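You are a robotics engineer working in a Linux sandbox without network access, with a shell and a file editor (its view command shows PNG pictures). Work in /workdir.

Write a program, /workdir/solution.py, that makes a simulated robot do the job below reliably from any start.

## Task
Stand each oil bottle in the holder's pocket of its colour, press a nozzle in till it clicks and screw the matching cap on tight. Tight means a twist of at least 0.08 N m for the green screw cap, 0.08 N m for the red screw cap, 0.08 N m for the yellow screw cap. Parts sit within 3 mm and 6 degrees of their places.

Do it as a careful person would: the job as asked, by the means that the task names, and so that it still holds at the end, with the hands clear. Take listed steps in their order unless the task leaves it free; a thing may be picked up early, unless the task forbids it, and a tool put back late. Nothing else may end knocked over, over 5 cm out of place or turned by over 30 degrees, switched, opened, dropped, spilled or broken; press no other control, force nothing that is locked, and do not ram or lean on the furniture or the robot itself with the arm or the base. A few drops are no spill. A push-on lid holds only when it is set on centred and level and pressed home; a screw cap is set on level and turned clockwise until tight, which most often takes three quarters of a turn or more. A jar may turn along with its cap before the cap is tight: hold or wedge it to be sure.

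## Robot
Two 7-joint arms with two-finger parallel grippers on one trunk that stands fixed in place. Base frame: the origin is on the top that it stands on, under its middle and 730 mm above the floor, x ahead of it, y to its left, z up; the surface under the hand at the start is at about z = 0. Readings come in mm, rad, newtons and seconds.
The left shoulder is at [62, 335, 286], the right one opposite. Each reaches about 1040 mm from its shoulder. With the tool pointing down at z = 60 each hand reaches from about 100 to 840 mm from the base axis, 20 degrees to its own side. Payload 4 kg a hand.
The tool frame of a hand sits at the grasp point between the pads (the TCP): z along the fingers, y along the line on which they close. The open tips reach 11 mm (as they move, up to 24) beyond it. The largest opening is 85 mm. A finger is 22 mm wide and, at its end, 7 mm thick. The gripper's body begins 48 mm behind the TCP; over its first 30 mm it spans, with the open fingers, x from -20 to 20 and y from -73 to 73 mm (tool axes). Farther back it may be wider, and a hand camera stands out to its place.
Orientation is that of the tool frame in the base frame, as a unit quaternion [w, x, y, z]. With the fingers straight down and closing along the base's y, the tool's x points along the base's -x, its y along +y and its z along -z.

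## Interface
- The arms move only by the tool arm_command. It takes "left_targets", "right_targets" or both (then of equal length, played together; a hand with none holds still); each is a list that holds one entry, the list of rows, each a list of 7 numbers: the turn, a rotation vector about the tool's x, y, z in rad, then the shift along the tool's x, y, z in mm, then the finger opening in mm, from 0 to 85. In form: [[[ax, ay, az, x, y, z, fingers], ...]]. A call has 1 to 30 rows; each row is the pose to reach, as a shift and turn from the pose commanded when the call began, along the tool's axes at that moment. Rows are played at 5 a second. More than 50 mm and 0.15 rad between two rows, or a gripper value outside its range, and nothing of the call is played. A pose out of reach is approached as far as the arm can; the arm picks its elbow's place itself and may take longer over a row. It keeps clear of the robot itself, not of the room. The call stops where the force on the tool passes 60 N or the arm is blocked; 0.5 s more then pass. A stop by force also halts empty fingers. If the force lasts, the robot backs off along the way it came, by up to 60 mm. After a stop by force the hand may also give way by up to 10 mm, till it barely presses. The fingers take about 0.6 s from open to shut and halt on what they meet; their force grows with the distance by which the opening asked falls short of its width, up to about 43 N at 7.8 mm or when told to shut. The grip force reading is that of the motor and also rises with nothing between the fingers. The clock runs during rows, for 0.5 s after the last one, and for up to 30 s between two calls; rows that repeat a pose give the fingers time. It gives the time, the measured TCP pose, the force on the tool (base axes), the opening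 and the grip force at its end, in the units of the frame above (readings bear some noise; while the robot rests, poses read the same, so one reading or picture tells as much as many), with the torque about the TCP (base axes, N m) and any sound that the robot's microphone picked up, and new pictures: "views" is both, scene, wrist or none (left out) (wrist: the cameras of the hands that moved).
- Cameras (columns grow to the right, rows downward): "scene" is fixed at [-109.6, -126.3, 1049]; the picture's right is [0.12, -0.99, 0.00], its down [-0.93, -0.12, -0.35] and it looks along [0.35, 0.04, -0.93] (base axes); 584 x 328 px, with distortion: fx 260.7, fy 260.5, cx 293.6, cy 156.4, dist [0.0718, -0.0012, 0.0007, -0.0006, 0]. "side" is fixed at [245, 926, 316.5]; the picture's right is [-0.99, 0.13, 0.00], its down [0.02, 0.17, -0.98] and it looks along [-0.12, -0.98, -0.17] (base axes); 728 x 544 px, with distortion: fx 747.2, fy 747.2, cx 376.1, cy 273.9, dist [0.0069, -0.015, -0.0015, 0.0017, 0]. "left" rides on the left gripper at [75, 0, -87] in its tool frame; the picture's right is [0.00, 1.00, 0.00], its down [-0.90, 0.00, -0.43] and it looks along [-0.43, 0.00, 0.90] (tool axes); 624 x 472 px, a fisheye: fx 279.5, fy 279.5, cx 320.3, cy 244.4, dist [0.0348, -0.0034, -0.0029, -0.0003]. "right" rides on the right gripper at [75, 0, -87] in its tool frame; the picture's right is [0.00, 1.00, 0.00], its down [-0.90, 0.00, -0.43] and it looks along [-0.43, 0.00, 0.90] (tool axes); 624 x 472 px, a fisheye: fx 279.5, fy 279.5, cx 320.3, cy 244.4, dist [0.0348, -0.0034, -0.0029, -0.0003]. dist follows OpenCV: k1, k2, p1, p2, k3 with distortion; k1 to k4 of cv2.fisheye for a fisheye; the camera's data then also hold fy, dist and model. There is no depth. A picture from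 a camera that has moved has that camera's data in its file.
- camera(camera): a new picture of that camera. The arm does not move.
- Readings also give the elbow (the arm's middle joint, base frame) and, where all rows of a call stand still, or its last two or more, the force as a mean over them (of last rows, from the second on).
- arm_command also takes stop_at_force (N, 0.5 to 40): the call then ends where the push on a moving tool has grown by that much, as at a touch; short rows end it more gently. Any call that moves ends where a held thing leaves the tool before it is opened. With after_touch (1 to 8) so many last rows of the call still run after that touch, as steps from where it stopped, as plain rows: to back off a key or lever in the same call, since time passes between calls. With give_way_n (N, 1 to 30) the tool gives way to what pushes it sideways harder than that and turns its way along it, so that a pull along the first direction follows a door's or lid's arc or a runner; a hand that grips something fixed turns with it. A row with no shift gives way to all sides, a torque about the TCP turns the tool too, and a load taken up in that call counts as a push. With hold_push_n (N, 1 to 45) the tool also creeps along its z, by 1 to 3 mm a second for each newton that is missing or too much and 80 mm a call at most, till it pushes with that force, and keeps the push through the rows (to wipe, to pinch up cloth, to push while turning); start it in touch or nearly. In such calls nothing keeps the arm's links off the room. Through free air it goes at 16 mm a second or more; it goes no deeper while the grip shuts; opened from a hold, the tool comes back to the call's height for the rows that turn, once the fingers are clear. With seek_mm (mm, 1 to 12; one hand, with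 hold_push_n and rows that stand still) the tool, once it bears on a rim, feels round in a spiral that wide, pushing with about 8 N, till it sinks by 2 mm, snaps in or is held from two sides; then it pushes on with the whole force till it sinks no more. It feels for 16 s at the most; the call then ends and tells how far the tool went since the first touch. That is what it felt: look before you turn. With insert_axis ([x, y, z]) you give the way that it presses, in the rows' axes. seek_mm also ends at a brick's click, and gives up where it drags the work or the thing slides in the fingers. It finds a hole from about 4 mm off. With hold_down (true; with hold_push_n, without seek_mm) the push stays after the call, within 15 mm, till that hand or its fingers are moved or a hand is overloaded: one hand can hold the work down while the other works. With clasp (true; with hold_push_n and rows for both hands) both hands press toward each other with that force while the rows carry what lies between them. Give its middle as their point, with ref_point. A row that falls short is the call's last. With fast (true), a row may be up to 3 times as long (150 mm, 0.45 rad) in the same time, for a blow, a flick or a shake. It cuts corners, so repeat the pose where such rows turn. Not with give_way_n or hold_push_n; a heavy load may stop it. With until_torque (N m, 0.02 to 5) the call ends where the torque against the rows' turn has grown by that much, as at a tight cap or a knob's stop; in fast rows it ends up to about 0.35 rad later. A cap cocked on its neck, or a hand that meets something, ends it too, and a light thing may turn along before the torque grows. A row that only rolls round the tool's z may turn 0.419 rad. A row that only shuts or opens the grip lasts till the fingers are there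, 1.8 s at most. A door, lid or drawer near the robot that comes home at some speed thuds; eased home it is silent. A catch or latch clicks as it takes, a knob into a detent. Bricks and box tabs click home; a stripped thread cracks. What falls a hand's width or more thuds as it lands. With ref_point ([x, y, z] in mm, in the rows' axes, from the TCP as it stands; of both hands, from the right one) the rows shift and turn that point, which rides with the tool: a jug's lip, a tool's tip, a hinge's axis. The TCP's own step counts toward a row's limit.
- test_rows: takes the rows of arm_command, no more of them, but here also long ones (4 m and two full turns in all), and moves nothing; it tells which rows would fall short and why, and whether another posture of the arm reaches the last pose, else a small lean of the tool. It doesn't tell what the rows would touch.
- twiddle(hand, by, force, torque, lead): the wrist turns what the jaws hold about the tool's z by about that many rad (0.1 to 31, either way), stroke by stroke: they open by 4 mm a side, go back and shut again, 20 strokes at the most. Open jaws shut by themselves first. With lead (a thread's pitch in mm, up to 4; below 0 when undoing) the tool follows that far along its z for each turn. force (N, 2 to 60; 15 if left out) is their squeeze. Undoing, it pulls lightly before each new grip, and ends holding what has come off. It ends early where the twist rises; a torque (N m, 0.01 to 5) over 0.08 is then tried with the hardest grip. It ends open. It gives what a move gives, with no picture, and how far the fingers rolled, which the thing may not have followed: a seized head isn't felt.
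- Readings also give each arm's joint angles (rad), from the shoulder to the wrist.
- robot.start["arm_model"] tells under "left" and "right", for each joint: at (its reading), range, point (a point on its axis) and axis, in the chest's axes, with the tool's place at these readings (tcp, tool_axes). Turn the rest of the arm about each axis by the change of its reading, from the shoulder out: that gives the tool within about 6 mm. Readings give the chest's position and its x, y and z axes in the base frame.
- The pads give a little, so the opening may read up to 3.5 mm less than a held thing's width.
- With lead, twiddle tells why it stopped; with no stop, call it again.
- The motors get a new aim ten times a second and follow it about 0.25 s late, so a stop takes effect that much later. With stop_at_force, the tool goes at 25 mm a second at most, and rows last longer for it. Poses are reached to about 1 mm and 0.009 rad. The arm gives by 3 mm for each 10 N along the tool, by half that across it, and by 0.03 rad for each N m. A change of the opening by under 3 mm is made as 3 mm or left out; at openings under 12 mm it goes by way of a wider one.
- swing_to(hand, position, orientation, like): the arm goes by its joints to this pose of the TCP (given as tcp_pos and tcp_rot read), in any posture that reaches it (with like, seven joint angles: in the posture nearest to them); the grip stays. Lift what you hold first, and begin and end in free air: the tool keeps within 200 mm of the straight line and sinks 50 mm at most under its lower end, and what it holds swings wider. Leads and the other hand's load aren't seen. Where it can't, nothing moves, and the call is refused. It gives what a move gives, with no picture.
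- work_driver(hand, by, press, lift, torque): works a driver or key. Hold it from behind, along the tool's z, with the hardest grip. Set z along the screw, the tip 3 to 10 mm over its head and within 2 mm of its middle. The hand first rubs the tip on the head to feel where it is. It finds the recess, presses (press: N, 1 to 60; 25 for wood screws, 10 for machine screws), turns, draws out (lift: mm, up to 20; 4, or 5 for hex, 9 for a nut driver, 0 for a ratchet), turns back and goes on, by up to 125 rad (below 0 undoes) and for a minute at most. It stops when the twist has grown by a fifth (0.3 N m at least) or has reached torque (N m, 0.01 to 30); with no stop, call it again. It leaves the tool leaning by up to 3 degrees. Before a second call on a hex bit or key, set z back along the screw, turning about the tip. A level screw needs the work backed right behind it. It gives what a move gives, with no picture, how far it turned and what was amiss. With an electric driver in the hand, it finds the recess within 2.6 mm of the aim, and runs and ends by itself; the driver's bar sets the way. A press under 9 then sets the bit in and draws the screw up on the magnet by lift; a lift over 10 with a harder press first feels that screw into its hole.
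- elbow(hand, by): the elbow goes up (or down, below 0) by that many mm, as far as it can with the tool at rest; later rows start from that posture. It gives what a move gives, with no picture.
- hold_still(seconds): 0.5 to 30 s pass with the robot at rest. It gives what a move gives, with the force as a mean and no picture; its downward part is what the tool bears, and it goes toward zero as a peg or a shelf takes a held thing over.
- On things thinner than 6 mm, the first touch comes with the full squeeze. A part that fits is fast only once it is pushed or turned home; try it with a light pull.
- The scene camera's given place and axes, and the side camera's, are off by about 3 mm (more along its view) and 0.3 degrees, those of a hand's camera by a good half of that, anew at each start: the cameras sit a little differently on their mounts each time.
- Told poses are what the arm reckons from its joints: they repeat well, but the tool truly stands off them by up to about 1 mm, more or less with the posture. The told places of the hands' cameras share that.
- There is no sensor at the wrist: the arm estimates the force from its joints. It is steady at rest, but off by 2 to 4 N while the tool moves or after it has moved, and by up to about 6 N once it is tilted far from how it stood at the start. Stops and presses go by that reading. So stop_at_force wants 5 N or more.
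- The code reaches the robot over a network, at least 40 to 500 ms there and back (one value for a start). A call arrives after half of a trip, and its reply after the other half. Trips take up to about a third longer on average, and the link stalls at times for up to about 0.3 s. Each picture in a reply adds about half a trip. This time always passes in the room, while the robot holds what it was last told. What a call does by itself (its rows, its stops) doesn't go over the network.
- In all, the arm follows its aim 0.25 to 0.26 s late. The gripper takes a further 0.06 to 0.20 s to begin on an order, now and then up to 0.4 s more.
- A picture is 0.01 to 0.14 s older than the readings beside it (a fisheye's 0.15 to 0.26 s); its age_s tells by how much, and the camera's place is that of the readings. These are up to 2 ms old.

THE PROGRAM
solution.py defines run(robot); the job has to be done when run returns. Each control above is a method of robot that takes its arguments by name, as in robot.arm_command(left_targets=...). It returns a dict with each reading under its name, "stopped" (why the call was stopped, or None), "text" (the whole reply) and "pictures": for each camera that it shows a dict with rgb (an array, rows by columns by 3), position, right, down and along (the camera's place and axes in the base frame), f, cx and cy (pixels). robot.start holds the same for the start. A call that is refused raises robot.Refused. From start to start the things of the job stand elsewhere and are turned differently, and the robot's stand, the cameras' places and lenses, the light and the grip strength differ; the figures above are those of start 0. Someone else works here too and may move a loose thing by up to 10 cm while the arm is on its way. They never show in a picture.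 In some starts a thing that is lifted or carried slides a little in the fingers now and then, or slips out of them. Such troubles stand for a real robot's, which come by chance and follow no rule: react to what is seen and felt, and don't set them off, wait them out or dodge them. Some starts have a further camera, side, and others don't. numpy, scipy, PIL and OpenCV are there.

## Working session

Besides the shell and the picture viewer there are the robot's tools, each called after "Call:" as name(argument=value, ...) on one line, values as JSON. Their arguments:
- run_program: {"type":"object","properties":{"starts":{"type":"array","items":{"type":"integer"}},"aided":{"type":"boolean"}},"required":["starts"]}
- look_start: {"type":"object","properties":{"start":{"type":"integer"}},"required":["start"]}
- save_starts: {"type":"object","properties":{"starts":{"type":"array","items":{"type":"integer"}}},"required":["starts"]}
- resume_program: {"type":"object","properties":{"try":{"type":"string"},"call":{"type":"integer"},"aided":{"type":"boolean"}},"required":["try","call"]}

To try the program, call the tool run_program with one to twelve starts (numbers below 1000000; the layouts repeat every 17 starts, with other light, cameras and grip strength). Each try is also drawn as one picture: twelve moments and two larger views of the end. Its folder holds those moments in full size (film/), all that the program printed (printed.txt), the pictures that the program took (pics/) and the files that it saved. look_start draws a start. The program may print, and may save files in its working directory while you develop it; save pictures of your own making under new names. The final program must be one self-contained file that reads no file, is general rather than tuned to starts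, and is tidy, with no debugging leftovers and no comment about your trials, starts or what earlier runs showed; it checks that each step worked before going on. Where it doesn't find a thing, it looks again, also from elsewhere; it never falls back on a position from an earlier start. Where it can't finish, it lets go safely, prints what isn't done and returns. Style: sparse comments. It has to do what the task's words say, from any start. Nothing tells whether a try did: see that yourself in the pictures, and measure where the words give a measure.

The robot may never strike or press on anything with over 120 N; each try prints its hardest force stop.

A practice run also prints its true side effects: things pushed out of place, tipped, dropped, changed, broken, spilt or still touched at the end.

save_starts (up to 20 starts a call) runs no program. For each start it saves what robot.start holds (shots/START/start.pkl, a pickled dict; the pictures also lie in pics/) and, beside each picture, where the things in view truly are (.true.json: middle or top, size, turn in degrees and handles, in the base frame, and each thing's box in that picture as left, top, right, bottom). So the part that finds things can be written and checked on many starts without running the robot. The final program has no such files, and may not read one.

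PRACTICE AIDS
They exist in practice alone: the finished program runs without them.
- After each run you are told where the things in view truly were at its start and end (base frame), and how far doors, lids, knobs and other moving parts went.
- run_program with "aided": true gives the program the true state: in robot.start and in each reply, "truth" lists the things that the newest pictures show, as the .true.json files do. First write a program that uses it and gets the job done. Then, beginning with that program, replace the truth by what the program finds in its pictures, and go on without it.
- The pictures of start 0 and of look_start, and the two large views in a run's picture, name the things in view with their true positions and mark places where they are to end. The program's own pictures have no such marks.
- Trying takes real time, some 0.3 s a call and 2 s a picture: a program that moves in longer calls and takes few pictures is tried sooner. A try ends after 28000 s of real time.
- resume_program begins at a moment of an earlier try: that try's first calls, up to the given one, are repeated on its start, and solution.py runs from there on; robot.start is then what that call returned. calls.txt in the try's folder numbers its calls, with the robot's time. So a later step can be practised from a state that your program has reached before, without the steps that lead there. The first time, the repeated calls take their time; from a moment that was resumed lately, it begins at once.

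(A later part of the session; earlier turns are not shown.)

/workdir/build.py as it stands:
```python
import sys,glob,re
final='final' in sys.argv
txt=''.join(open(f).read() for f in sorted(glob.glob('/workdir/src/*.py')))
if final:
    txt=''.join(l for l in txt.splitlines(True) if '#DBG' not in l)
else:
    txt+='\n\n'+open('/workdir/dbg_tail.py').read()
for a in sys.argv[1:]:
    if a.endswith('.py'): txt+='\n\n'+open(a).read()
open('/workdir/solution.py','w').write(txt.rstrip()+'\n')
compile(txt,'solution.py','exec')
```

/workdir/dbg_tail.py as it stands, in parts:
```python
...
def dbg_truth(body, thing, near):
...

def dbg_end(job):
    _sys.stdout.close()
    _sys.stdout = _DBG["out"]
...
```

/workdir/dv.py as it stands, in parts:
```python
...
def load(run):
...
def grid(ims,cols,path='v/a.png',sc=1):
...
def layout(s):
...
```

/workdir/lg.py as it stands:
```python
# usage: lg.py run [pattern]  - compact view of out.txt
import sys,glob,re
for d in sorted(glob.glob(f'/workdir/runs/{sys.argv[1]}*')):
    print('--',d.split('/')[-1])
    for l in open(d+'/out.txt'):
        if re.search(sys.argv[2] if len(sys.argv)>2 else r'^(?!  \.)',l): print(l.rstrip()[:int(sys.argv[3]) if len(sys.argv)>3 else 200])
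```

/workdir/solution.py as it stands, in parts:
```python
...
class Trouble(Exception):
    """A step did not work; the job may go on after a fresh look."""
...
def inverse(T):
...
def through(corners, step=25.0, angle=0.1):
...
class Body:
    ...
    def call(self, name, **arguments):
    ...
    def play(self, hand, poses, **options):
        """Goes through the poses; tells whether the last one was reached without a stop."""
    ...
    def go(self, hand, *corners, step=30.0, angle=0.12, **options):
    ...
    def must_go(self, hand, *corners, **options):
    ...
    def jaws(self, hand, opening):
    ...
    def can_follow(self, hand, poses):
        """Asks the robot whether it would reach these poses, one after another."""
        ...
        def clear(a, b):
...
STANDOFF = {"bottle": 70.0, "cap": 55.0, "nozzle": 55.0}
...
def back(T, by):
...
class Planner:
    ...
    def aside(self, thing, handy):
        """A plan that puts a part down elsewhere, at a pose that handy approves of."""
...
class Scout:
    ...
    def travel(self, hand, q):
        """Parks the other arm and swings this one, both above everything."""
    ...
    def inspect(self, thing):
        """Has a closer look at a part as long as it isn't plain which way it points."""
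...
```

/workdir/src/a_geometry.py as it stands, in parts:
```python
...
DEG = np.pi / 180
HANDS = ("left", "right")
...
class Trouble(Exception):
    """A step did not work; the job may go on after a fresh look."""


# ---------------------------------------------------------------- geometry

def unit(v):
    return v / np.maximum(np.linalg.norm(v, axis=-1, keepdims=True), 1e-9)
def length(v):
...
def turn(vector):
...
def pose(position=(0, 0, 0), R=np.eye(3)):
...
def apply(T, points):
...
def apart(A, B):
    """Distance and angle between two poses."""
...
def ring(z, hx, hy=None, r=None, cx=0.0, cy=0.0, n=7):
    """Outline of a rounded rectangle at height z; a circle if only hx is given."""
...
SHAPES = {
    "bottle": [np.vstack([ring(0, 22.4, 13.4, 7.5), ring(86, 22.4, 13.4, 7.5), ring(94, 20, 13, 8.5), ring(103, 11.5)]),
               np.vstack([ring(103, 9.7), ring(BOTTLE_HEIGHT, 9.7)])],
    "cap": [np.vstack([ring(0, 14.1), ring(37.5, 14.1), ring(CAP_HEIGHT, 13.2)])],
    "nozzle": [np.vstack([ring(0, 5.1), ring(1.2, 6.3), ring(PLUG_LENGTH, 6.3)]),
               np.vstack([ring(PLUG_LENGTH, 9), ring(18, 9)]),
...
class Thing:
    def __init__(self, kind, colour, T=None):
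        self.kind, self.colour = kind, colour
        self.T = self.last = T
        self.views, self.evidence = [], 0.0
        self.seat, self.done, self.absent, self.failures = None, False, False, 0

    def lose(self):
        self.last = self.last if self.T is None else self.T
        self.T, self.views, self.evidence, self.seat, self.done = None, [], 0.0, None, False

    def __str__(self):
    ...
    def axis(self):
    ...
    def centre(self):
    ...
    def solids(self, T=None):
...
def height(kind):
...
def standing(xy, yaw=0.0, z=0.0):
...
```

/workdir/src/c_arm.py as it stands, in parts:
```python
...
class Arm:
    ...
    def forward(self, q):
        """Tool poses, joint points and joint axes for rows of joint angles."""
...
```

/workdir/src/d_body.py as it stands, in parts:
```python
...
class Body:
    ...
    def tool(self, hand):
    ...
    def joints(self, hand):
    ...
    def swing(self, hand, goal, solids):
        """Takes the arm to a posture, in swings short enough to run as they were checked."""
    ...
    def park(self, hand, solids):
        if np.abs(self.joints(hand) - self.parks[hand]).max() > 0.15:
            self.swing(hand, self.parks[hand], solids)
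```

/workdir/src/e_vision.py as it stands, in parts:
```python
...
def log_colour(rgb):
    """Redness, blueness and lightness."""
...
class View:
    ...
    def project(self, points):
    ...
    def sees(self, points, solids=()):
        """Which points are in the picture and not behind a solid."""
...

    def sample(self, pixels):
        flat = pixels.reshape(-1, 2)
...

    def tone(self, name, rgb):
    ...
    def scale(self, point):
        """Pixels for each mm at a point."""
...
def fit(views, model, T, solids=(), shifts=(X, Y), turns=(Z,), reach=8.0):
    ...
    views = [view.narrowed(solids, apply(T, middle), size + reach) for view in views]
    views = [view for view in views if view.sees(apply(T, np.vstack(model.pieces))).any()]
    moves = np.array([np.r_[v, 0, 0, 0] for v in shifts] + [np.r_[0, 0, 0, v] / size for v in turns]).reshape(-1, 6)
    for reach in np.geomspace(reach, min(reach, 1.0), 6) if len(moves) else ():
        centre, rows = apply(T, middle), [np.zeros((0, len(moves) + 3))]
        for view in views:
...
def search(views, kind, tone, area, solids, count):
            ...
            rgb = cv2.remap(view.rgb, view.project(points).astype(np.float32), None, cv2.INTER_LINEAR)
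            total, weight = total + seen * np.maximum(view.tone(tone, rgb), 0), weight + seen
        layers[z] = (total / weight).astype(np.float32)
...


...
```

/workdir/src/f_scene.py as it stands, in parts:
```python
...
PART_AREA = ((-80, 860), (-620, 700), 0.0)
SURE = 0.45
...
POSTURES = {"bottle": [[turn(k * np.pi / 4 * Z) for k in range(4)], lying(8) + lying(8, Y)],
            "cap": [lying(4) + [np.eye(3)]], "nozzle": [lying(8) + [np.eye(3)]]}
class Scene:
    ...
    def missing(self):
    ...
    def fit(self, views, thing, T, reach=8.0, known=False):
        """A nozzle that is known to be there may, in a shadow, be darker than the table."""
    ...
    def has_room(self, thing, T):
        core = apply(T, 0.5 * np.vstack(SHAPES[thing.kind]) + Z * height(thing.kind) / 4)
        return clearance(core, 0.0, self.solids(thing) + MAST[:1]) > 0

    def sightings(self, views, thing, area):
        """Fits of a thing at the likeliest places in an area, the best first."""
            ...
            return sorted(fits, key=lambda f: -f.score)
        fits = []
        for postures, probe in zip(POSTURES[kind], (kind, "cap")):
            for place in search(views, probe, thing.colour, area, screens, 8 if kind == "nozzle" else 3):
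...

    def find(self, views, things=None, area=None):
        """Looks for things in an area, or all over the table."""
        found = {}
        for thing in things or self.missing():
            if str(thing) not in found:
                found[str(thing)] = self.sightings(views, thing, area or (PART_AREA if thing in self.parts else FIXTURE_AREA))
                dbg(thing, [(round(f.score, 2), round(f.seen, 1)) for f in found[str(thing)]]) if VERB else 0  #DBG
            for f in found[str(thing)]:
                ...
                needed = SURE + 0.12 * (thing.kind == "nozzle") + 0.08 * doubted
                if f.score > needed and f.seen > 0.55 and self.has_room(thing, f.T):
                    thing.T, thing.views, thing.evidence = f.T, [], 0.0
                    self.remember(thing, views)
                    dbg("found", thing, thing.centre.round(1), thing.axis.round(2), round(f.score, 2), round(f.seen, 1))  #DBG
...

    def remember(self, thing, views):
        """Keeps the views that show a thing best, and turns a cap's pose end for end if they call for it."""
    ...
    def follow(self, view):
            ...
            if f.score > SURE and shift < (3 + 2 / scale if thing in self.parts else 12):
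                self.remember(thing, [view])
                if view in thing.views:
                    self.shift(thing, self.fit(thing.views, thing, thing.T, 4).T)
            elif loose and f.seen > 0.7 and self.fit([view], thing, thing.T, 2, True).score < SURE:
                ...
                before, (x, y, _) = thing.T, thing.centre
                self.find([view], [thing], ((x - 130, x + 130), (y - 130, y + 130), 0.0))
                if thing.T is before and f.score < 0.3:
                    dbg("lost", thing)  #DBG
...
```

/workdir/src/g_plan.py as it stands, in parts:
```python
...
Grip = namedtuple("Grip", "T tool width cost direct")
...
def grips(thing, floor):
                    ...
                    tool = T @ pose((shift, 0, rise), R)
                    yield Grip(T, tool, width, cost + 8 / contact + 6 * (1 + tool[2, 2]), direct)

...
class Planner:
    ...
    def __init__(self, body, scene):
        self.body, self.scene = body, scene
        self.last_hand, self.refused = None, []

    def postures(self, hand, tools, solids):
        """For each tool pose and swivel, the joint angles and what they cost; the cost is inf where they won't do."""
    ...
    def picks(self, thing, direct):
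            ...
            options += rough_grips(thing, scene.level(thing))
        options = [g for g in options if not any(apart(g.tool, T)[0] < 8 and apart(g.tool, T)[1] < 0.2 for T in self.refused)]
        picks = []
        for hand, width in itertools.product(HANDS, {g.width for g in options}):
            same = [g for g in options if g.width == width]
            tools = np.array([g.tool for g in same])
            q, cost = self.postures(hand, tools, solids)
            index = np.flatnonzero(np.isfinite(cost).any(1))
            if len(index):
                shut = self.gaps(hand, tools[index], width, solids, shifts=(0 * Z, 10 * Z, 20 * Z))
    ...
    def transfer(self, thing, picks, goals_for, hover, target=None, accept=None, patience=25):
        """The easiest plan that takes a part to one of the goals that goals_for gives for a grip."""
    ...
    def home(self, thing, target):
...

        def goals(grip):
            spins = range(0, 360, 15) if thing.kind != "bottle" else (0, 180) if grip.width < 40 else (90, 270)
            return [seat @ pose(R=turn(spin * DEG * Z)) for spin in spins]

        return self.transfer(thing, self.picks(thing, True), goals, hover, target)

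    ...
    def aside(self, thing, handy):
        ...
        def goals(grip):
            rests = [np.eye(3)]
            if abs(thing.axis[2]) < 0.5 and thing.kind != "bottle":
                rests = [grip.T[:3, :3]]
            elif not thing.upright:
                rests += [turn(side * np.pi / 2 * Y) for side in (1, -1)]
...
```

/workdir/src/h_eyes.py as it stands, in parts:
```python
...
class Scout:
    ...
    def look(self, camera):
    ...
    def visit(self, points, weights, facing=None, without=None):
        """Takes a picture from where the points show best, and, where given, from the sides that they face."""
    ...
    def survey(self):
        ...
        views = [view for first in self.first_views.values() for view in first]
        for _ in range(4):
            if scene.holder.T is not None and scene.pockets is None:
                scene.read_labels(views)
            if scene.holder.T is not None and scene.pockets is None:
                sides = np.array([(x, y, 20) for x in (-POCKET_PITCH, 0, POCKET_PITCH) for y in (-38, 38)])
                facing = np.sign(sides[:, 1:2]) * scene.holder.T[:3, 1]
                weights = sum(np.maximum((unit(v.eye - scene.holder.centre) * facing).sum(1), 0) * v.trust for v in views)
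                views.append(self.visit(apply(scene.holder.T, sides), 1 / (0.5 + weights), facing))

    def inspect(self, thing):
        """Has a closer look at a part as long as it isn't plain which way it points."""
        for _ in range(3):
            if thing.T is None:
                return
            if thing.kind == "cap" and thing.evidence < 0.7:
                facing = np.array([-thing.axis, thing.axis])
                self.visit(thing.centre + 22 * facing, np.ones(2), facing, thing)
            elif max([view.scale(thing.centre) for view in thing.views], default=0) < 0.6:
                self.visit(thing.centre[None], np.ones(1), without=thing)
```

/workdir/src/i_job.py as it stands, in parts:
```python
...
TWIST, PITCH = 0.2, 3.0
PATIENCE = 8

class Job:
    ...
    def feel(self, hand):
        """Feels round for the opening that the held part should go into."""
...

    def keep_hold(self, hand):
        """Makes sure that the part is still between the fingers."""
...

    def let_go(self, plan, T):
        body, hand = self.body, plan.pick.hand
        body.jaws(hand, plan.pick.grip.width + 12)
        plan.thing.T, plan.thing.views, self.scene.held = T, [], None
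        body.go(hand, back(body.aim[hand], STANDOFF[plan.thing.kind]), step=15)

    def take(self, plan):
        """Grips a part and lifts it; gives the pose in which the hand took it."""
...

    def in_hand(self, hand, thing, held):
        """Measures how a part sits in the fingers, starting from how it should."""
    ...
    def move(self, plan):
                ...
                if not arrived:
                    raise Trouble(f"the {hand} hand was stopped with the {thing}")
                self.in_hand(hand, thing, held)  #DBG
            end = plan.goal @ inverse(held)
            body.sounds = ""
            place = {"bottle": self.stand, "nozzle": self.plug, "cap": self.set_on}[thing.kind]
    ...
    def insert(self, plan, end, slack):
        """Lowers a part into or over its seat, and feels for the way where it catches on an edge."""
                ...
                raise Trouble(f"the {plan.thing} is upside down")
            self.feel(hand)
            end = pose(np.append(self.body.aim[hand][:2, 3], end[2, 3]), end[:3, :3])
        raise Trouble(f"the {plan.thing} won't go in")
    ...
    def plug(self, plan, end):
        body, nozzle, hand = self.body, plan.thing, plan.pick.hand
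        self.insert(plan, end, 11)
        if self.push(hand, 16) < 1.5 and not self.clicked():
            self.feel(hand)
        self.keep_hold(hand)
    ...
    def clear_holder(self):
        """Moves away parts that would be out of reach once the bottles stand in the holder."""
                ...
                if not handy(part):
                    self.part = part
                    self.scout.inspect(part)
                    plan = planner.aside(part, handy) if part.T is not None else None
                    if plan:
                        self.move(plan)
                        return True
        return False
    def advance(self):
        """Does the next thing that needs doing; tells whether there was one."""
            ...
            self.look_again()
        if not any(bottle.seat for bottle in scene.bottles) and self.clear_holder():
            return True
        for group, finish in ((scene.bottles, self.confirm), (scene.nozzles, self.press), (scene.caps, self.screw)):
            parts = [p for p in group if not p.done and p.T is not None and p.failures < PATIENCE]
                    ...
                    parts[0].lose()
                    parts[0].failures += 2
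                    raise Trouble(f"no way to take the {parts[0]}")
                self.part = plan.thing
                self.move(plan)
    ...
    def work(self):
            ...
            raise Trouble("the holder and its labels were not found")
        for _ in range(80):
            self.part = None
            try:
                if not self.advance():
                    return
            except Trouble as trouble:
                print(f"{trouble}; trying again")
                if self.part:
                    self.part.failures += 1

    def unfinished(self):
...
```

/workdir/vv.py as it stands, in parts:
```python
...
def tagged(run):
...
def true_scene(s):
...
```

```bash
cd /workdir && python3 lg.py 016_start45 '^(?!  \.)(?!.*# (hand|width|lower|close|push))' 150 | head -40;  python3 lg.py 016_start38 '^(?!  \.)(?!.*# (hand|width|lower|close|push))' 150 | head -60; python3 -c "
import dv
for s in (45,38):
  for o in dv.layout(s): 
    if o[0] in ('nozzle','holder'): print(o)"
```

```text
-- 016_start45
  # found white leaflet [558.  279.5 132.5] [0. 0. 1.] 0.95 1.2
  # found wood carton [ 354.3 -397.6  100. ] [0. 0. 1.] 0.75 1.1
  # found green bottle [351.7 484.6  59. ] [0. 0. 1.] 0.82 1.2
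  # found red bottle [185.6 264.4  59. ] [0. 0. 1.] 0.63 1.0
  # found yellow bottle [328.1 385.1  59. ] [0. 0. 1.] 0.89 1.2
  # found white holder [261.3 179.2  20.5] [0. 0. 1.] 0.89 1.5
  # found wood stand [306.  -85.2   7. ] [0. 0. 1.] 0.75 1.2
  # found green cap [42.2 78.7 14.1] [-0.07  1.    0.  ] 0.83 1.1
  # found red cap [436.   11.7  14.1] [-0.75 -0.66  0.  ] 0.96 1.2
  # found yellow cap [356.6  43.4  14.1] [0.45 0.89 0.  ] 0.89 1.2
  # found white nozzle [377.1 225.3   9. ] [-0.99 -0.12  0.  ] 0.92 1.1
  # found white nozzle [170.5  64.9   9. ] [ 0.41 -0.91  0.  ] 0.67 1.2
  # doubt yellow bottle 0.44 1.0 0.9
  # labels [[0.0, 0.0, 0.6], [0.0, 1.4, 0.0], [0.6, 0.0, 0.0]]
  # ===== green bottle right to white holder tilts 30 30
  # doubt yellow bottle 0.28 0.84 1.1
  # found yellow bottle [326.8 387.1  59. ] [0. 0. 1.] 0.58 0.8
  # ===== red bottle right to white holder tilts 10 10
  # ===== yellow bottle right to white holder tilts 20 20
  # ===== white nozzle right to green bottle tilts 10 80
  # ===== white nozzle right to red bottle tilts 16 80
  # ===== green cap right to green bottle tilts 10 80
the yellow cap is not where it was; trying again
  # ===== red cap right to red bottle tilts 30 60
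  # ===== green cap right to None tilts 10 10
  # ===== green cap left to green bottle tilts 50 40
  # doubt green cap 0.0 1.0 0.0
  # found green cap [410.3 214.3  14.1] [-0.95 -0.31  0.  ] 0.82 1.0
the green cap is not where it was; trying again
  # ===== green cap left to green bottle tilts 25 70
Not done: the yellow bottle has no nozzle clicked in; the yellow bottle has no cap screwed tight
-- 016_start38
  # found white leaflet [544.   48.9 132.5] [0. 0. 1.] 0.91 0.7
  # found wood carton [ 349.9 -497.2  100. ] [0. 0. 1.] 0.69 1.2
  # found red bottle [296.7 400.2  59. ] [0. 0. 1.] 0.77 1.1
  # found yellow bottle [387.5 447.   59. ] [0. 0. 1.] 0.88 1.1
  # found green cap [ 63.8 201.8  19.2] [ 0.  0. -1.] 0.52 0.8
  # found white nozzle [ 110.4 -188.3   13.5] [0. 0. 1.] 0.76 0.7
  # doubt green cap 0.0 1.0 1.2
  # found green cap [ 83.3 210.2  19.2] [0. 0. 1.] 0.65 1.0
  # found white holder [260.6  80.8  20.5] [0. 0. 1.] 0.83 1.3
  # found wood stand [ 305.3 -185.4    7. ] [0. 0. 1.] 0.75 1.1
  # found red cap [ 140.8 -263.1   14.1] [0.96 0.27 0.  ] 0.72 1.5
  # found yellow cap [ 99.8 -35.4  14.1] [ 0.71 -0.7   0.  ] 0.92 1.1
  # found white nozzle [157.2 151.6   9. ] [ 0.82 -0.57  0.  ] 0.9 1.1
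  # doubt green cap 0.45 0.9 8.3
  # found green cap [ 89.7 208.   14.1] [0.02 1.   0.  ] 0.61 0.9
  # found green bottle [ 87.3 208.3  59. ] [0. 0. 1.] 0.67 1.5
  # found white nozzle [264.3 220.3  13.5] [0. 0. 1.] 0.63 0.6
  # labels [[0.0, 0.0, 0.1], [0.0, 0.3, 0.0], [0.4, 0.0, 0.0]]
  # labels [[0.0, 0.0, 1.3], [0.0, 1.3, 0.0], [1.2, 0.0, 0.0]]
  # ===== green bottle right to white holder tilts 20 20
  # doubt green cap 0.0 1.0 0.0
  # lost green cap
  # doubt white nozzle 0.37 0.81 2.6
  # found green cap [385.7 -28.   14.1] [0.69 0.73 0.  ] 0.82 0.7
  # ===== red bottle right to white holder tilts 20 20
  # doubt white nozzle 0.39 0.9 6.7
  # doubt white nozzle 0.32 0.81 2.9
  # ===== yellow bottle left to white holder tilts 0 0
  # ===== white nozzle left to green bottle tilts 20 70
  # ===== white nozzle right to red bottle tilts 10 80
the white nozzle is not where it was; trying again
  # ===== white nozzle right to red bottle tilts 10 80
no way to take the white nozzle; trying again
  # ===== green cap left to green bottle tilts 40 50
  # ===== red cap left to None tilts 20 20
  # ===== red cap left to red bottle tilts 25 70
Not done: the yellow bottle has no nozzle clicked in; the yellow bottle has no cap screwed tight
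('nozzle', 'white', array([376., 226.,   9.]), 96.0)
('nozzle', 'white', array([170.,  65.,   9.]), 23.0)
('nozzle', 'white', array([309., 182.,   9.]), -145.0)
('holder', 'white', array([260. , 180. ,  20.5]), -90.0)
('nozzle', 'white', array([317.,  63.,   9.]), -44.0)
('nozzle', 'white', array([156., 151.,   9.]), -164.0)
('nozzle', 'white', array([ 113., -189.,    9.]), -114.0)
('holder', 'white', array([260. ,  80. ,  20.5]), -90.0)
```

```bash
cd /workdir && cat > t_b.py <<'E'
exec(open('vv.py').read())
L,vs=tagged('016_start45')
o=[o for o in dv.layout(45) if o[0]=='nozzle' and abs(o[2][0]-309)<5][0]
ims=[]
for v in vs[:18]:
    p=v.project(o[2].astype(float)); 
    if not v.sees(o[2][None].astype(float))[0]: continue
    x,y=p.astype(int); r=int(70*max(v.scale(o[2]),.4))
    im=cv2.resize(np.pad(v.rgb[...,::-1],((200,200),(200,200),(0,0)))[y+200-r:y+200+r,x+200-r:x+200+r],(300,300),interpolation=cv2.INTER_CUBIC)
    cv2.putText(im,f'{v.k} {v.name} {v.scale(o[2]):.2f}',(3,15),0,.5,(0,0,255)); ims.append(im)
dv.grid(ims,4)
E
python3 t_b.py
```

```text
(no output)
```

View /workdir/v/a.png

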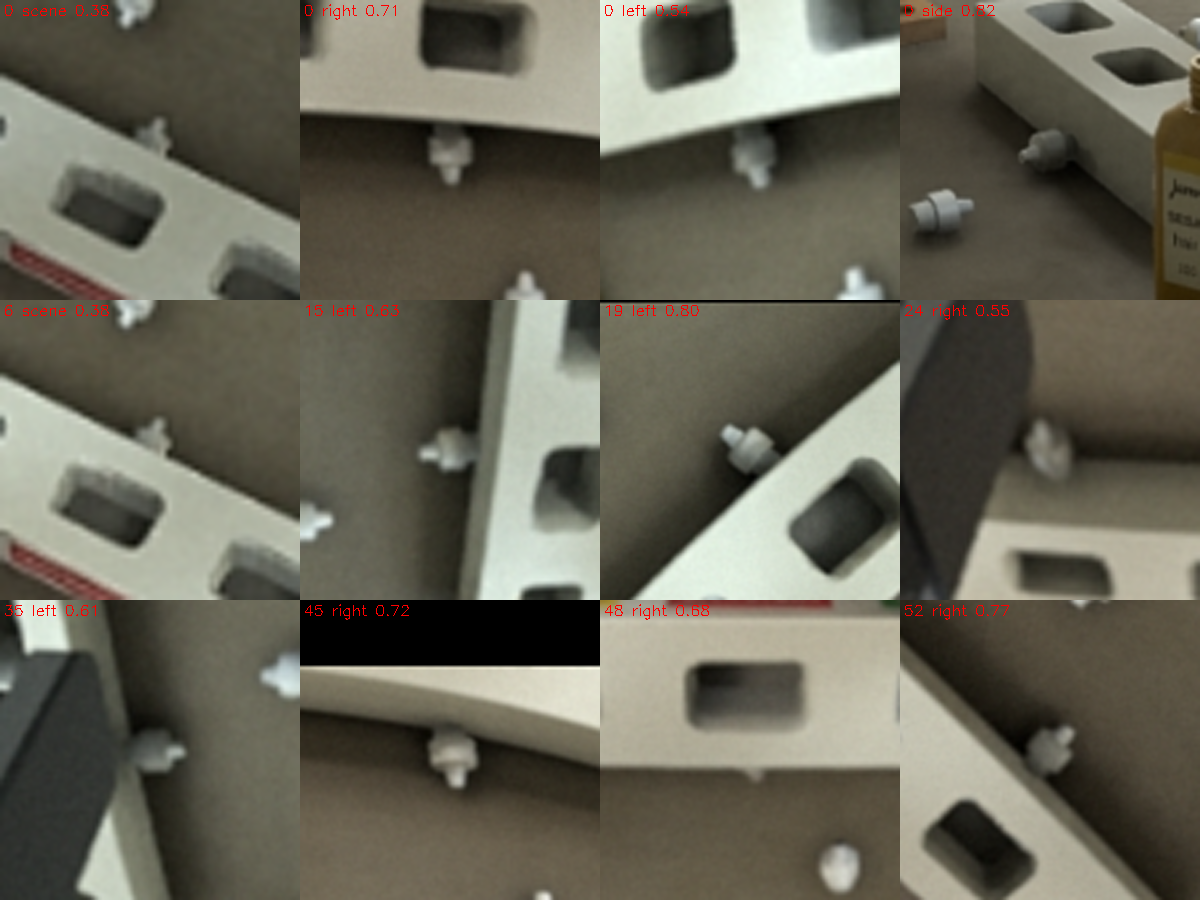

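```bash
cd /workdir && cat > t_noz.py <<'E'
# single-view and cumulative nozzle recall on logged early views
exec(open('vv.py').read())
import os,pickle
def dbg(*a): pass
def early(run):
    f=f'cache/{run}.pkl'
    L,vs=tagged(run)
    end=next((k for k,r in enumerate(L) if r.get('call')=='arm_command' and min(r['left_gripper_force'],99)+min(r['right_gripper_force'],99)>15),len(L))
    return [v for v in vs if v.k<end and v.name!='side' and v.k>0][:7]
def scene_for(s):
    sc=true_scene(s)
    for k,c,p,y in dv.layout(s):
        if k=='bottle': next(t for t in sc.bottles if t.colour==c).T=standing(p,y*DEG)
    return sc
if __name__=='__main__':
  tot=np.zeros(3,int)
  for run in sys.argv[1:]:
    s=int(run.split('start')[1]); vs=early(run)
    tr=[p for k,c,p,y in dv.layout(s) if k=='nozzle']
    out=[]; t0=time.time()
    for v in vs:
        sc=scene_for(s)
        fs=sc.sightings([v],sc.nozzles[0],PART_AREA)
        vis=[p for p in tr if v.sees(p[None].astype(float)+[[0,0,0],[8,0,0],[-8,0,0],[0,8,0],[0,-8,0]],sc.solids()).all() and v.scale(p)>0.45]
        sco=[max([f.score for f in fs if length(apply(f.T,13*Z)-p)<7],default=0) for p in vis]
        false=[(apply(f.T,13*Z).round().tolist(),round(f.score,2),round(f.seen,1)) for f in fs if f.score>0.52 and f.seen>0.55 and sc.has_room(sc.nozzles[0],f.T) and min(length(apply(f.T,13*Z)-p) for p in tr)>12]
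        tot+=[len(sco),sum(x>0.57 for x in sco),len(false)]
        out.append(f"{np.round(sco,2).tolist()}{' FALSE'+str(false) if false else ''}")
    print(run,' '.join(out),f'{time.time()-t0:.0f}s')
  print('visible,found,false',tot)
E
R1="016_start34 016_start35 016_start36 016_start37 016_start38 016_start39 016_start45"; R2="016_start40 016_start41 016_start42 016_start43 016_start44 007_start29 007_start30 007_start31"
(python3 t_noz.py $R1 > o1.txt &  python3 t_noz.py $R2 > o2.txt; wait); cat o1.txt o2.txt
```

```text
016_start34 [] [] [0.67] [0.73, 0.81, 0.92] [0.83, 0.83, 0.97] [0.74] [0.62] 4s
016_start35 [] [] [] [0.64, 0.65, 0.74] [0.46] [] 4s
016_start36 [] [] [0.97] [0.81, 0.67] [0.95, 0.94] [0.93, 0.97, 0.93] [0.94, 0.88] 5s
016_start37 [] [] [0.88, 0.72] [0.85, 0.91] [0.95] [0.88] [0.71] 5s
016_start38 [] [] [] [0.96, 0.95] [0, 0] [0.9] [0.95] 4s
016_start39 [] [] [] [0.94, 0.9, 0.9] [0.6] FALSE[([271.0, -65.0, 13.0], np.float64(0.52), np.float64(1.0))] [0.81] [0.95, 0.95] 5s
016_start45 [] [] [] [0.94, 0.63, 0.0] [0.97, 0.85, 0.65] [0.84, 0.91] [0.89] 3s
visible,found,false [52 48  1]
016_start40 [] [] [] [0.96, 0.95] [0.82] FALSE[([266.0, 275.0, 13.0], np.float64(0.61), np.float64(0.9))] [0.97, 0.93, 0.96] [] 5s
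016_start41 [] [0.93] [] [0.93, 0.95] [0.95, 0.91] [] [0.97] 4s
016_start42 [] [] [] [0.79, 0.86, 0.66] [0.86, 0.9] [0.75, 0.87] [] 5s
016_start43 [] [] [] [0.83, 0.93] [0.95] [0.96, 0.95, 0.62] FALSE[([267.0, -161.0, 13.0], np.float64(0.56), np.float64(0.6))] [0.93, 0.93, 0.65] 5s
016_start44 [] [] [0.67] [0.92, 0.0, 0.81] [0.94, 0.73] [0.96, 0.95] [0.96, 0.93] 4s
007_start29 [] [] [] [0.98, 0.93] [0.94, 0.85, 0.98] [0.79, 0.0, 0.93] [0.96] 4s
007_start30 [] [] [] [0.96, 0.98, 0.74] [0.81, 0.92, 0.75] [0.93, 0.8] FALSE[([266.0, 41.0, 13.0], np.float64(0.77), np.float64(0.6))] [] 4s
007_start31 [] [] [] [] [0.93, 0.78, 0.94] [0.7, 0.89] [0.83, 0.95] 5s
visible,found,false [62 60  3]
```

```bash
cd /workdir && python3 - <<'E'
import re
def sub(f,a,b,n=1):
    s=open(f).read(); assert s.count(a)>=1,(f,a); open(f,'w').write(s.replace(a,b) if n==0 else s.replace(a,b,n))
sub('src/e_vision.py','''    def sample(self, pixels):''','''    def shaded(self, point):
        """This view with the table round a point as the reference for lightness, if it is darker there."""
        view, around = copy.copy(self), point * (1, 1, 0) + ring(0, 24, n=5)
        around = around[self.sees(around)]
        if len(around) > 3:
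            light = np.median(log_colour(self.sample(self.project(around)))[:, 2])
            view.table = np.append(self.table[:2], min(self.table[2], light))
        return view

    def sample(self, pixels):''')
sub('src/e_vision.py','''    views = [view for view in views if view.sees(apply(T, np.vstack(model.pieces))).any()]
''','''    views = [view for view in views if view.sees(apply(T, np.vstack(model.pieces))).any()]
    if size < 30:
        views = [view.shaded(apply(T, middle)) for view in views]
''')
sub('src/e_vision.py','''seen * np.maximum(view.tone(tone, rgb), 0), weight + seen''','''seen * np.maximum(view.tone(tone, rgb), -(kind == "nozzle")), weight + seen''')
sub('src/f_scene.py','''        core = apply(T, 0.5 * np.vstack(SHAPES[thing.kind]) + Z * height(thing.kind) / 4)
''','''        share = 0.75 if thing.kind == "nozzle" else 0.5
        core = apply(T, share * np.vstack(SHAPES[thing.kind]) + (1 - share) * height(thing.kind) / 2 * Z)
''')
E
R1="016_start34 016_start35 016_start36 016_start37 016_start38 016_start39 016_start45"; R2="016_start40 016_start41 016_start42 016_start43 016_start44 007_start29 007_start30 007_start31"
(python3 t_noz.py $R1 > o1.txt &  python3 t_noz.py $R2 > o2.txt; wait); cat o1.txt o2.txt
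```

```text
016_start34 [] [] [0.67] [0.73, 0.81, 0.92] [0.83, 0.83, 0.97] [0.75] [0.62] 3s
016_start35 [] [] [] FALSE[([642.0, -466.0, 13.0], np.float64(0.55), np.float64(0.8)), ([641.0, -466.0, 13.0], np.float64(0.54), np.float64(0.8))] [0.63, 0.65, 0.74] [0.46] [] 4s
016_start36 [] [] [0.97] [0.81, 0.67] [0.97, 0.94] [0.93, 0.97, 0.93] [0.94, 0.89] 4s
016_start37 [] [] [0.88, 0.72] [0.85, 0.91] [0.95] [0.91] [0.71] 4s
016_start38 [] [] [] [0.96, 0.95] [0.87, 0.0] [0.9] [0.95] 4s
016_start39 [] [] [] [0.94, 0.9, 0.9] [0.6] [0.81] [0.95, 0.95] 4s
016_start45 [] [] [] [0.94, 0.63, 0.77] [0.97, 0.85, 0.72] [0.84, 0.93] [0.89] 4s
visible,found,false [52 50  2]
016_start40 [] [] [] [0.96, 0.95] [0.82] [0.97, 0.93, 0.96] [] 4s
016_start41 [] [0.93] [] [0.93, 0.95] [0.95, 0.91] [] [0.97] 4s
016_start42 [] [] [] [0.81, 0.86, 0.66] [0.86, 0.9] [0.76, 0.87] [] 4s
016_start43 [] [] [] [0.83, 0.93] [0.95] [0.96, 0.95, 0.63] [0.93, 0.93, 0.68] 5s
016_start44 [] [] [0.67] [0.92, 0.95, 0.81] [0.94, 0.75] [0.96, 0.95] [0.96, 0.93] 4s
007_start29 [] [] [] [0.98, 0.95] [0.94, 0.85, 0.98] [0.79, 0.97, 0.93] [0.96] 5s
007_start30 [] [] [] [0.96, 0.98, 0.74] [0.81, 0.92, 0.75] [0.94, 0.8] [] 4s
007_start31 [] [] [] [] [0.93, 0.78, 0.94] [0.7, 0.89] [0.83, 0.95] 4s
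visible,found,false [62 62  0]
```

```bash
cd /workdir && cat slides.py; cat > jumps.py <<'E'
# things that moved while no hand was near them
import sys,glob,pickle,numpy as np
for d in sorted(glob.glob(f'/workdir/runs/{sys.argv[1]}*')):
    L=pickle.load(open(d+'/log.pkl','rb')); last={}; out=[]
    for k,r in enumerate(L):
        tcps=[np.array(r[h+'_tcp_pos']) for h in('left','right')]
        names={}
        for t in r.get('truth') or []: names.setdefault(t['name'],[]).append(np.array(t['centre']))
        for n,ps in names.items():
            known=last.setdefault(n,[])
            for p in ps:
                near=min([np.linalg.norm(p-c) for c in tcps]+[np.linalg.norm(p-np.array(L[max(k-1,0)][h+'_tcp_pos'])) for h in('left','right')])<75
                ds=[np.linalg.norm(p-q) for q in known]
                if ds and min(ds)<8: known[int(np.argmin(ds))]=p; continue
                if len(known)<(3 if n=='white nozzle' else 1): known.append(p); continue
                cand=[i for i,q in enumerate(known) if min(np.linalg.norm(q-x) for x in ps)>=8] or range(len(known))
                i=min(cand,key=lambda i:ds[i])
                if not near: out.append(f"[{k}] t{r['t']:.0f} {r.get('call')} {n.split()[0]} {n.split()[-1]} {known[i].astype(int).tolist()}->{p.astype(int).tolist()}")
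                known[i]=p
    print(d.split('/')[-1],'; '.join(out[:7]))
E
python3 jumps.py 016
```

```text
import sys,re,glob,numpy as np
for d in sorted(glob.glob(f'runs/{sys.argv[1]}*')):
  n=0;k=0
  for l in open(d+'/out.txt'):
    m=re.match(r'  \.\[(\d+)\]',l)
    if m: n=int(m[1])
    if '=====' in l: k=0
    if 'slipped' in l: print(d[-2:],n,l.strip())
    m=re.match(r'.*# hand (\w+) (\w+) (.*) TRUE \[(.*?)\] tilt (\d+) \(expected (\d+)',l)
    if not m: continue
    t=np.array(m[4].split(),float); k+=1
    if np.abs(t).max()>2.2 or abs(int(m[5])-int(m[6]))>3: print(d[-2:],n,k,m[1],m[2],m[3],'true',t,m[5],m[6])
016_start34 [446] t841 arm_command red cap [140, -183, 14]->[192, -204, 14]; [447] t842 hold_still red cap [192, -204, 14]->[207, -202, 14]
016_start35 [242] t485 arm_command green cap [675, -319, 14]->[725, -306, 14]; [243] t486 hold_still green cap [725, -306, 14]->[755, -311, 14]
016_start36 
016_start37 
016_start38 
016_start39 [155] t358 hold_still white nozzle [213, -89, 9]->[253, -112, 9]
016_start40 
016_start41 [22] t69 arm_command green cap [195, 197, 14]->[149, 176, 14]; [23] t70 hold_still green cap [149, 176, 14]->[112, 157, 14]; [115] t223 hold_still white nozzle [400, 235, 23]->[429, 178, 9]; [187] t354 arm_command white nozzle [172, 66, 62]->[386, 326, 12]; [188] t358 hold_still white nozzle [386, 326, 12]->[-507, 1224, -721]
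016_start42 
016_start43 
016_start44 
016_start45 
```

```bash
cd /workdir && cat > ed.py <<'E'
def sub(f,a,b,n=1):
    f='/workdir/src/'+f if '/' not in f and f[1]=='_' else f
    s=open(f).read(); assert s.count(a)>=1,(f,a); open(f,'w').write(s.replace(a,b) if n==0 else s.replace(a,b,n))
E
python3 - <<'E'
from ed import sub
sub('a_geometry.py','''    """A step did not work; the job may go on after a fresh look."""
''','''    """A step did not work; the job may go on after a fresh look."""


class Changed(Trouble):
    """Things are no longer where a plan took them to be."""
''')
sub('a_geometry.py','''        self.T = self.last = T
        self.views, self.evidence = [], 0.0
        self.seat, self.done, self.absent, self.failures = None, False, False, 0

    def lose(self):
        self.last = self.last if self.T is None else self.T
        self.T, self.views, self.evidence, self.seat, self.done = None, [], 0.0, None, False
''','''        self.T, self.last, self.absent, self.failures = None, None, False, 0
        self.lose()

    def lose(self):
        self.last = self.last if self.T is None else self.T
        self.T, self.seat, self.done = None, None, False
        self.views, self.evidence, self.doubts, self.looks = [], 0.0, 0, 0
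''')
sub('a_geometry.py','def __init__(self, kind, colour, T=None):','def __init__(self, kind, colour):')
sub('d_body.py','''        if np.abs(self.joints(hand) - self.parks[hand]).max() > 0.15:
            self.swing(hand, self.parks[hand], solids)
''','''        q = self.parks[hand]
        distance, angle = apart(self.tool(hand), self.arms[hand].forward(q[None])[0][0])
        if distance > 10 or angle > 0.1 or np.abs(self.joints(hand) - q).max() > 0.7:
            self.swing(hand, q, solids)
''')
sub('f_scene.py','''    def find(self, views, things=None, area=None):''','''    def find(self, views, things=None, area=None, least=0.0):''')
sub('f_scene.py','''                if f.score > needed and f.seen > 0.55 and self.has_room(thing, f.T):
                    thing.T, thing.views, thing.evidence = f.T, [], 0.0
''','''                if f.score > max(needed, least) and f.seen > 0.55 and self.has_room(thing, f.T):
                    thing.lose()
                    thing.T = f.T
''')
sub('f_scene.py','''                self.remember(thing, [view])
                if view in thing.views:''','''                self.remember(thing, [view])
                thing.doubts = 0
                if view in thing.views:''')
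sub('f_scene.py','''                self.find([view], [thing], ((x - 130, x + 130), (y - 130, y + 130), 0.0))
                if thing.T is before and f.score < 0.3:''','''                thing.doubts += 1
                self.find([view], [thing], ((x - 130, x + 130), (y - 130, y + 130), 0.0), f.score + 0.25)
                if thing.T is before and (f.score < 0.3 or thing.doubts > 2):''')
sub('g_plan.py','''yield Grip(T, tool, width,''','''yield Grip(thing.T if thing.kind == "bottle" else T, tool, width,''')
sub('g_plan.py','''            spins = range(0, 360, 15) if thing.kind != "bottle" else (0, 180) if grip.width < 40 else (90, 270)
            return [seat @ pose(R=turn(spin * DEG * Z)) for spin in spins]

        return self.transfer(thing, self.picks(thing, True), goals, hover, target)''','''XX''')
sub('g_plan.py','''
        def goals(grip):
XX''','''        goals = [seat @ pose(R=turn(spin * DEG * Z)) for spin in range(0, 360, 180 if thing.kind == "bottle" else 15)]
        return self.transfer(thing, self.picks(thing, True), lambda grip: goals, hover, target)''')
sub('g_plan.py','''            if abs(thing.axis[2]) < 0.5 and thing.kind != "bottle":
                rests = [grip.T[:3, :3]]
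''','''            if abs(thing.axis[2]) < 0.5:
                rests = [grip.T[:3, :3]] + rests * (thing.kind == "bottle")
''')
sub('g_plan.py','''        options = [g for g in options if not any(apart(g.tool, T)[0] < 8 and apart(g.tool, T)[1] < 0.2 for T in self.refused)]
        picks = []
        for hand, width in itertools.product(HANDS, {g.width for g in options}):
            same = [g for g in options if g.width == width]
            tools = np.array([g.tool for g in same])
''','''        picks = []
        for hand, width in itertools.product(HANDS, {g.width for g in options}):
            same = [g for g in options if g.width == width and not self.has_failed(hand, g.tool)]
            if not same:
                continue
            tools = np.array([g.tool for g in same])
''')
sub('g_plan.py','''    def postures(self, hand, tools, solids):''','''    def has_failed(self, hand, tool):
        return any(np.all(np.less(apart(tool, pick.grip.tool), (20, 0.33))) for pick in self.failed if pick.hand == hand)

    def postures(self, hand, tools, solids):''')
sub('g_plan.py','self.last_hand, self.refused = None, []','self.last_hand, self.failed = None, []')
sub('h_eyes.py','''        for _ in range(3):
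            if thing.T is None:
                return
            if thing.kind == "cap" and thing.evidence < 0.7:
                facing = np.array([-thing.axis, thing.axis])
                self.visit(thing.centre + 22 * facing, np.ones(2), facing, thing)
            elif max([view.scale(thing.centre) for view in thing.views], default=0) < 0.6:
                self.visit(thing.centre[None], np.ones(1), without=thing)
''','''        for _ in range(4):
            if thing.T is None or thing.looks > 2:
                return
            if thing.kind == "cap" and thing.evidence < 0.7:
                facing = np.array([-thing.axis, thing.axis])
                target = thing.centre + 22 * facing, np.ones(2), facing
            elif thing.doubts or max([view.scale(thing.centre) for view in thing.views], default=0) < 0.6:
                target = thing.centre[None], np.ones(1)
            else:
                return
            thing.looks += 1
            self.visit(*target, without=thing)
''')
E
grep -n "refused" src/*.py t_*.py
```

```text
src/d_body.py:45:            raise Trouble(f"{name} was refused: {refusal}") from None
src/i_job.py:83:            self.planner.refused.append(pick.grip.tool)
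```

```bash
cd /workdir && cat > endcheck.py <<'E'
# last true poses of the parts against their places
import sys,glob,pickle,numpy as np,dv
for d in sorted(glob.glob(f'/workdir/runs/{sys.argv[1]}*')):
    L=pickle.load(open(d+'/log.pkl','rb')); s=int(d.split('start')[1]); last={}
    for r in L:
        for t in r.get('truth') or []: last[t['name']]=t
    h=next(o for o in dv.layout(s) if o[0]=='holder')
    out=[]
    for k,n in enumerate(('amla','hibiscus','sesame')):
        t=last[n+' oil bottle']; p=h[2]+(k-1)*85*np.array([np.cos(np.radians(h[3])),np.sin(np.radians(h[3])),0])
        out.append(f"{(np.array(t['centre'])-p)[:2].round().astype(int).tolist()} z{t['centre'][2]:.0f} yaw{(t['yaw']-h[3]+90)%180-90:.0f} tilt{t['tilt']}")
    print(s,' | '.join(out))
E
python3 endcheck.py 016
```

```text
34 [0, 1] z67 yaw-2 tilt0 | [0, -1] z67 yaw0 tilt0 | [0, 1] z67 yaw-1 tilt0
35 [-1, 0] z67 yaw-1 tilt0 | [-1, 0] z67 yaw0 tilt0 | [-1, 1] z67 yaw0 tilt0
36 [0, 1] z67 yaw0 tilt0 | [0, -1] z67 yaw-2 tilt0 | [0, 0] z67 yaw-2 tilt0
37 [0, 0] z67 yaw-1 tilt0 | [0, 0] z67 yaw-1 tilt0 | [0, 1] z67 yaw-2 tilt0
38 [1, 1] z67 yaw0 tilt0 | [0, 1] z67 yaw0 tilt0 | [0, -1] z67 yaw0 tilt0
39 [0, 0] z67 yaw-1 tilt0 | [0, 0] z67 yaw-1 tilt0 | [0, 1] z67 yaw-1 tilt0
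40 [0, 0] z67 yaw-1 tilt0 | [0, 0] z67 yaw-2 tilt0 | [0, 0] z67 yaw1 tilt0
41 [0, 1] z67 yaw-1 tilt0 | [0, 0] z67 yaw-1 tilt0 | [1, 0] z67 yaw0 tilt0
42 [0, 1] z67 yaw0 tilt0 | [0, 0] z67 yaw0 tilt0 | [0, -1] z67 yaw0 tilt0
43 [0, 0] z67 yaw0 tilt0 | [0, 0] z67 yaw0 tilt0 | [0, 0] z67 yaw-1 tilt0
44 [0, 0] z67 yaw-2 tilt0 | [0, 0] z67 yaw-1 tilt0 | [0, 0] z67 yaw-1 tilt0
45 [0, 0] z67 yaw-1 tilt0 | [0, 1] z67 yaw0 tilt0 | [1, 0] z67 yaw0 tilt0
```

```bash
cd /workdir && python3 - <<'E'
from ed import sub
f='i_job.py'
s=open('src/'+f).read()
a=s.index('    def keep_hold('); b=s.index('    def let_go(')
s=s[:a]+'''    def holds(self, hand):
        return self.body.width(hand) > max(self.body.opening[hand] + 0.7, 5)

    def keep_hold(self, hand):
        """Makes sure that the part is still between the fingers."""
        thing = self.scene.held
        if not self.holds(hand):
            thing.T, self.scene.held = self.body.tool(hand), None
            thing.lose()
            self.body.call("hold_still", seconds=3.0)
            raise Changed(f"the {thing} slipped out of the {hand} hand")

'''+s[b:]
a=s.index('    def take('); b=s.index('    def in_hand(')
s=s[:a]+'''    def reach(self, plan):
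        """Brings the open fingers round a part, looking twice on the way; gives the hand's pose there."""
        body, scene, scout = self.body, self.scene, self.scout
        thing, pick = plan.thing, plan.pick
        hand, standoff, planned = pick.hand, STANDOFF[thing.kind], thing.T
        places = {part: part.centre for part in scene.parts if part.T is not None}

        def corrected():
            for part, place in places.items():
                if part.T is None or length(part.centre - place) > 8 or part is thing and apart(part.T, planned)[1] > 0.3:
                    raise Changed(f"the {part} is not as it was")
            return thing.T @ inverse(planned) @ pick.grip.tool

        scout.travel(hand, pick.q)
        scout.look(hand)
        tool = corrected()
        body.opening[hand] = pick.opening
        path = through([body.aim[hand], pick.high, back(tool, standoff)], 30)
        if not body.can_follow(hand, np.concatenate([path, through([path[-1], tool, path[-1]]), plan.path])):
            raise Trouble(f"the {hand} arm can't make that move")
        if not body.play(hand, path):
            raise Trouble(f"the {hand} hand was stopped on its way")
        view = scout.look(hand)
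        corrected()
        close = max((scene.fit([view], thing, thing.T, 3, known) for known in (False, True)), key=lambda f: f.score)
        dbg("close", thing, round(close.score, 2), round(close.seen, 2), (close.T - thing.T)[:3, 3].round(1), (close.T - planned)[:3, 3].round(1))  #DBG
        if close.score > SURE and close.seen > 0.4:
            thing.T = close.T
        tool = corrected()
        body.must_go(hand, back(tool, standoff))
        for _ in range(2):
            if body.go(hand, tool, step=5, stop_at_force=8) or apart(body.tool(hand), tool)[0] < 2.5:
                return tool
        body.go(hand, back(tool, standoff), step=15)
        thing.lose()
        raise Trouble(f"the {hand} hand did not get to the {thing}")

    def take(self, plan):
        """Grips a part, no harder than it takes to carry it; gives the hand's pose."""
        body, thing, pick = self.body, plan.thing, plan.pick
        hand, width = pick.hand, pick.grip.width
        try:
            tool = self.reach(plan)
            least = width - 3 if plan.target else min(0.6 * width, 16)
            for opening in np.arange(width - 3, least - 3.6, -3.5):
                body.jaws(hand, opening)
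                if body.width(hand) > opening + 1.8:
                    break
            dbg("width", body.width(hand), width)  #DBG
            if not self.holds(hand) or plan.target and abs(body.width(hand) - width) > 3.5:
                body.jaws(hand, pick.opening)
                body.go(hand, back(tool, STANDOFF[thing.kind]), step=15)
                thing.lose()
                raise Trouble(f"the {hand} hand missed the {thing}")
        except Trouble as trouble:
            if not isinstance(trouble, Changed):
                self.planner.failed.append(pick)
            raise
        self.scene.held = thing
        return tool

'''+s[b:]
open('src/'+f,'w').write(s)
sub(f,'''        plan.thing.T, plan.thing.views, self.scene.held = T, [], None
''','''        plan.thing.T, plan.thing.views, plan.thing.looks, self.scene.held = T, [], 0, None
''')
sub(f,'''                    raise Trouble(f"the {hand} hand was stopped with the {thing}")
                self.in_hand(hand, thing, held)  #DBG
''','''                    raise Trouble(f"the {hand} hand was stopped with the {thing}")
                dbg_slide(self, hand, thing, held)  #DBG
            self.in_hand(hand, thing, held)  #DBG
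''')
sub(f,'''            self.feel(hand)
            end = pose(''','''            self.body.jaws(hand, 0)
            self.feel(hand)
            end = pose(''')
sub(f,'''        self.insert(plan, end, 11)
''','''        self.insert(plan, end, 11)
        body.jaws(hand, 0)
''')
sub(f,'''        if not any(bottle.seat for bottle in scene.bottles) and self.clear_holder():
            return True
''','''        if not any(bottle.seat for bottle in scene.bottles):
            for part in scene.nozzles + scene.caps:
                self.scout.inspect(part)
            if scene.missing() or self.clear_holder():
                return True
''')
sub(f,'''                    self.part = part
                    self.scout.inspect(part)
                    plan = planner.aside(part, handy) if part.T is not None else None
                    if plan:
''','''                    plan = planner.aside(part, handy)
                    if plan:
                        self.part = part
''')
sub(f,'''                    parts[0].failures += 2
''','''                    parts[0].failures += 2
                    planner.failed.clear()
''')
sub(f,'''        for _ in range(80):
            self.part = None
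            try:
                if not self.advance():
                    return
            except Trouble as trouble:
                print(f"{trouble}; trying again")
                if self.part:
                    self.part.failures += 1
''','''        searches = 2
        for _ in range(150):
            self.part = None
            try:
                if self.advance():
                    continue
                if not searches or not any(part.absent for part in scene.parts):
                    return
                searches -= 1
                for part in scene.parts:
                    part.absent = False
            except Trouble as trouble:
                print(f"{trouble}; trying again")
                if self.part:
                    self.part.failures += 0.25 if isinstance(trouble, Changed) else 1
''')
sub(f,'PATIENCE = 8','PATIENCE = 10')
sub('f_scene.py','''        fits = []
        for postures, probe in zip(POSTURES[kind], (kind, "cap")):''','''        fits = []
        for postures, probe in zip(POSTURES[kind], (kind, "cap")):''')
sub('f_scene.py','''        for thing in things or self.missing():
            if str(thing) not in found:''','''        for thing in things or self.missing():
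            if thing in self.bottles and self.pockets and self.in_pocket(views, thing):
                continue
            if str(thing) not in found:''')
sub('f_scene.py','''    def find(self, views,''','''    def in_pocket(self, views, bottle):
        """Tells whether a bottle is seen standing in its pocket, and if so takes note of it."""
        pocket = self.pocket(bottle.colour)
        f = self.fit(views, bottle, pocket, 4)
        if f.score < SURE or f.seen < 0.55 or apart(f.T, pocket)[0] > 5:
            return False
        bottle.lose()
        bottle.T, bottle.seat = f.T, self.holder
        self.remember(bottle, views)
        return True

    def find(self, views,''')
s=open('dbg_tail.py').read()
s=s.replace('''def dbg_end(job):''','''def dbg_slide(job, hand, thing, held):
    tool, c0 = job.body.tool(hand), apply(held, Z * height(thing.kind) / 2)
    t = dbg_truth(job.body, thing, apply(tool, c0))
    if t: dbg("hand", thing, "-", f"TRUE {(apply(inverse(tool), t['centre']) - c0).round(1)} tilt {t['tilt']} (expected {np.arccos(np.clip((tool @ held)[2, 2], -1, 1)) / DEG:.0f})")


def dbg_end(job):''')
open('dbg_tail.py','w').write(s)
E
cat t_plan.py; python3 build.py && python3 -m pyflakes solution.py 2>/dev/null | head
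```

```text
exec(open('/workdir/vv.py').read())
import os
def scene_of(s,rng):
    sc=Scene(); lay=dv.layout(s); f=next((f'v/scene{k}.pkl' for k in dv.SURVEYS if k%17==s),None)
    seen=dv.pickle.load(open(f,'rb')) if f else []
    for k,c,p,y in lay:
        t=next(t for t in sc.things if t.kind==k and t.colour==c and t.T is None)
        if k in('cap','nozzle'):
            a=y*DEG+rng.integers(4)*np.pi/2
            for kk,cc,T in seen:
                if T is not None and kk==k and length(T[:2,3]-p[:2])<25 and abs(T[2,2])<.5: a=np.arctan2(T[1,2],T[0,2])+(rng.integers(2)*np.pi if k=='cap' else 0)
            t.T=resting(k,p,frame(Z,heading(a)))
        else: t.T=standing(p,y*DEG)
    sc.pockets=dict(green=-85,red=0,yellow=85); return sc
def simulate(sc,b):
    job=Job(b.robot); job.scene=sc; P=job.planner=Planner(job.body,sc); out=['']; t0=time.time()
    def move(plan):
        k=plan.pick; e=plan.goal@inverse(k.grip.T)@k.grip.tool; t=plan.thing
        out[0]+=f" {'' if plan.target else '*'}{t.kind[0]}{k.hand[0].upper()}{np.arccos(-k.grip.tool[2,2].clip(-1,1))/DEG:.0f}/{np.arccos(-e[2,2].clip(-1,1))/DEG:.0f}"
        t.T=plan.goal; t.seat=plan.target; t.done=bool(plan.target); P.last_hand=k.hand
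        if t.kind=='cap' and t.done: out[0]+=P.from_above(t.seat,155,44)[0][0]
    job.move=move; job.scout.inspect=lambda t:0
    try:
        for _ in range(20):
            if not job.advance(): break
    except Trouble as e: out[0]+=' FAIL '+str(e)
    return f'{time.time()-t0:.0f}s'+out[0]
if __name__=='__main__':
  for s in map(int,sys.argv[1:]):
    b=Body(FakeRobot(dv.pickle.load(open(f'shots/{s%17}/start.pkl','rb'))))
    print(s,simulate(scene_of(s%17,np.random.default_rng(s)),b),flush=True)
```

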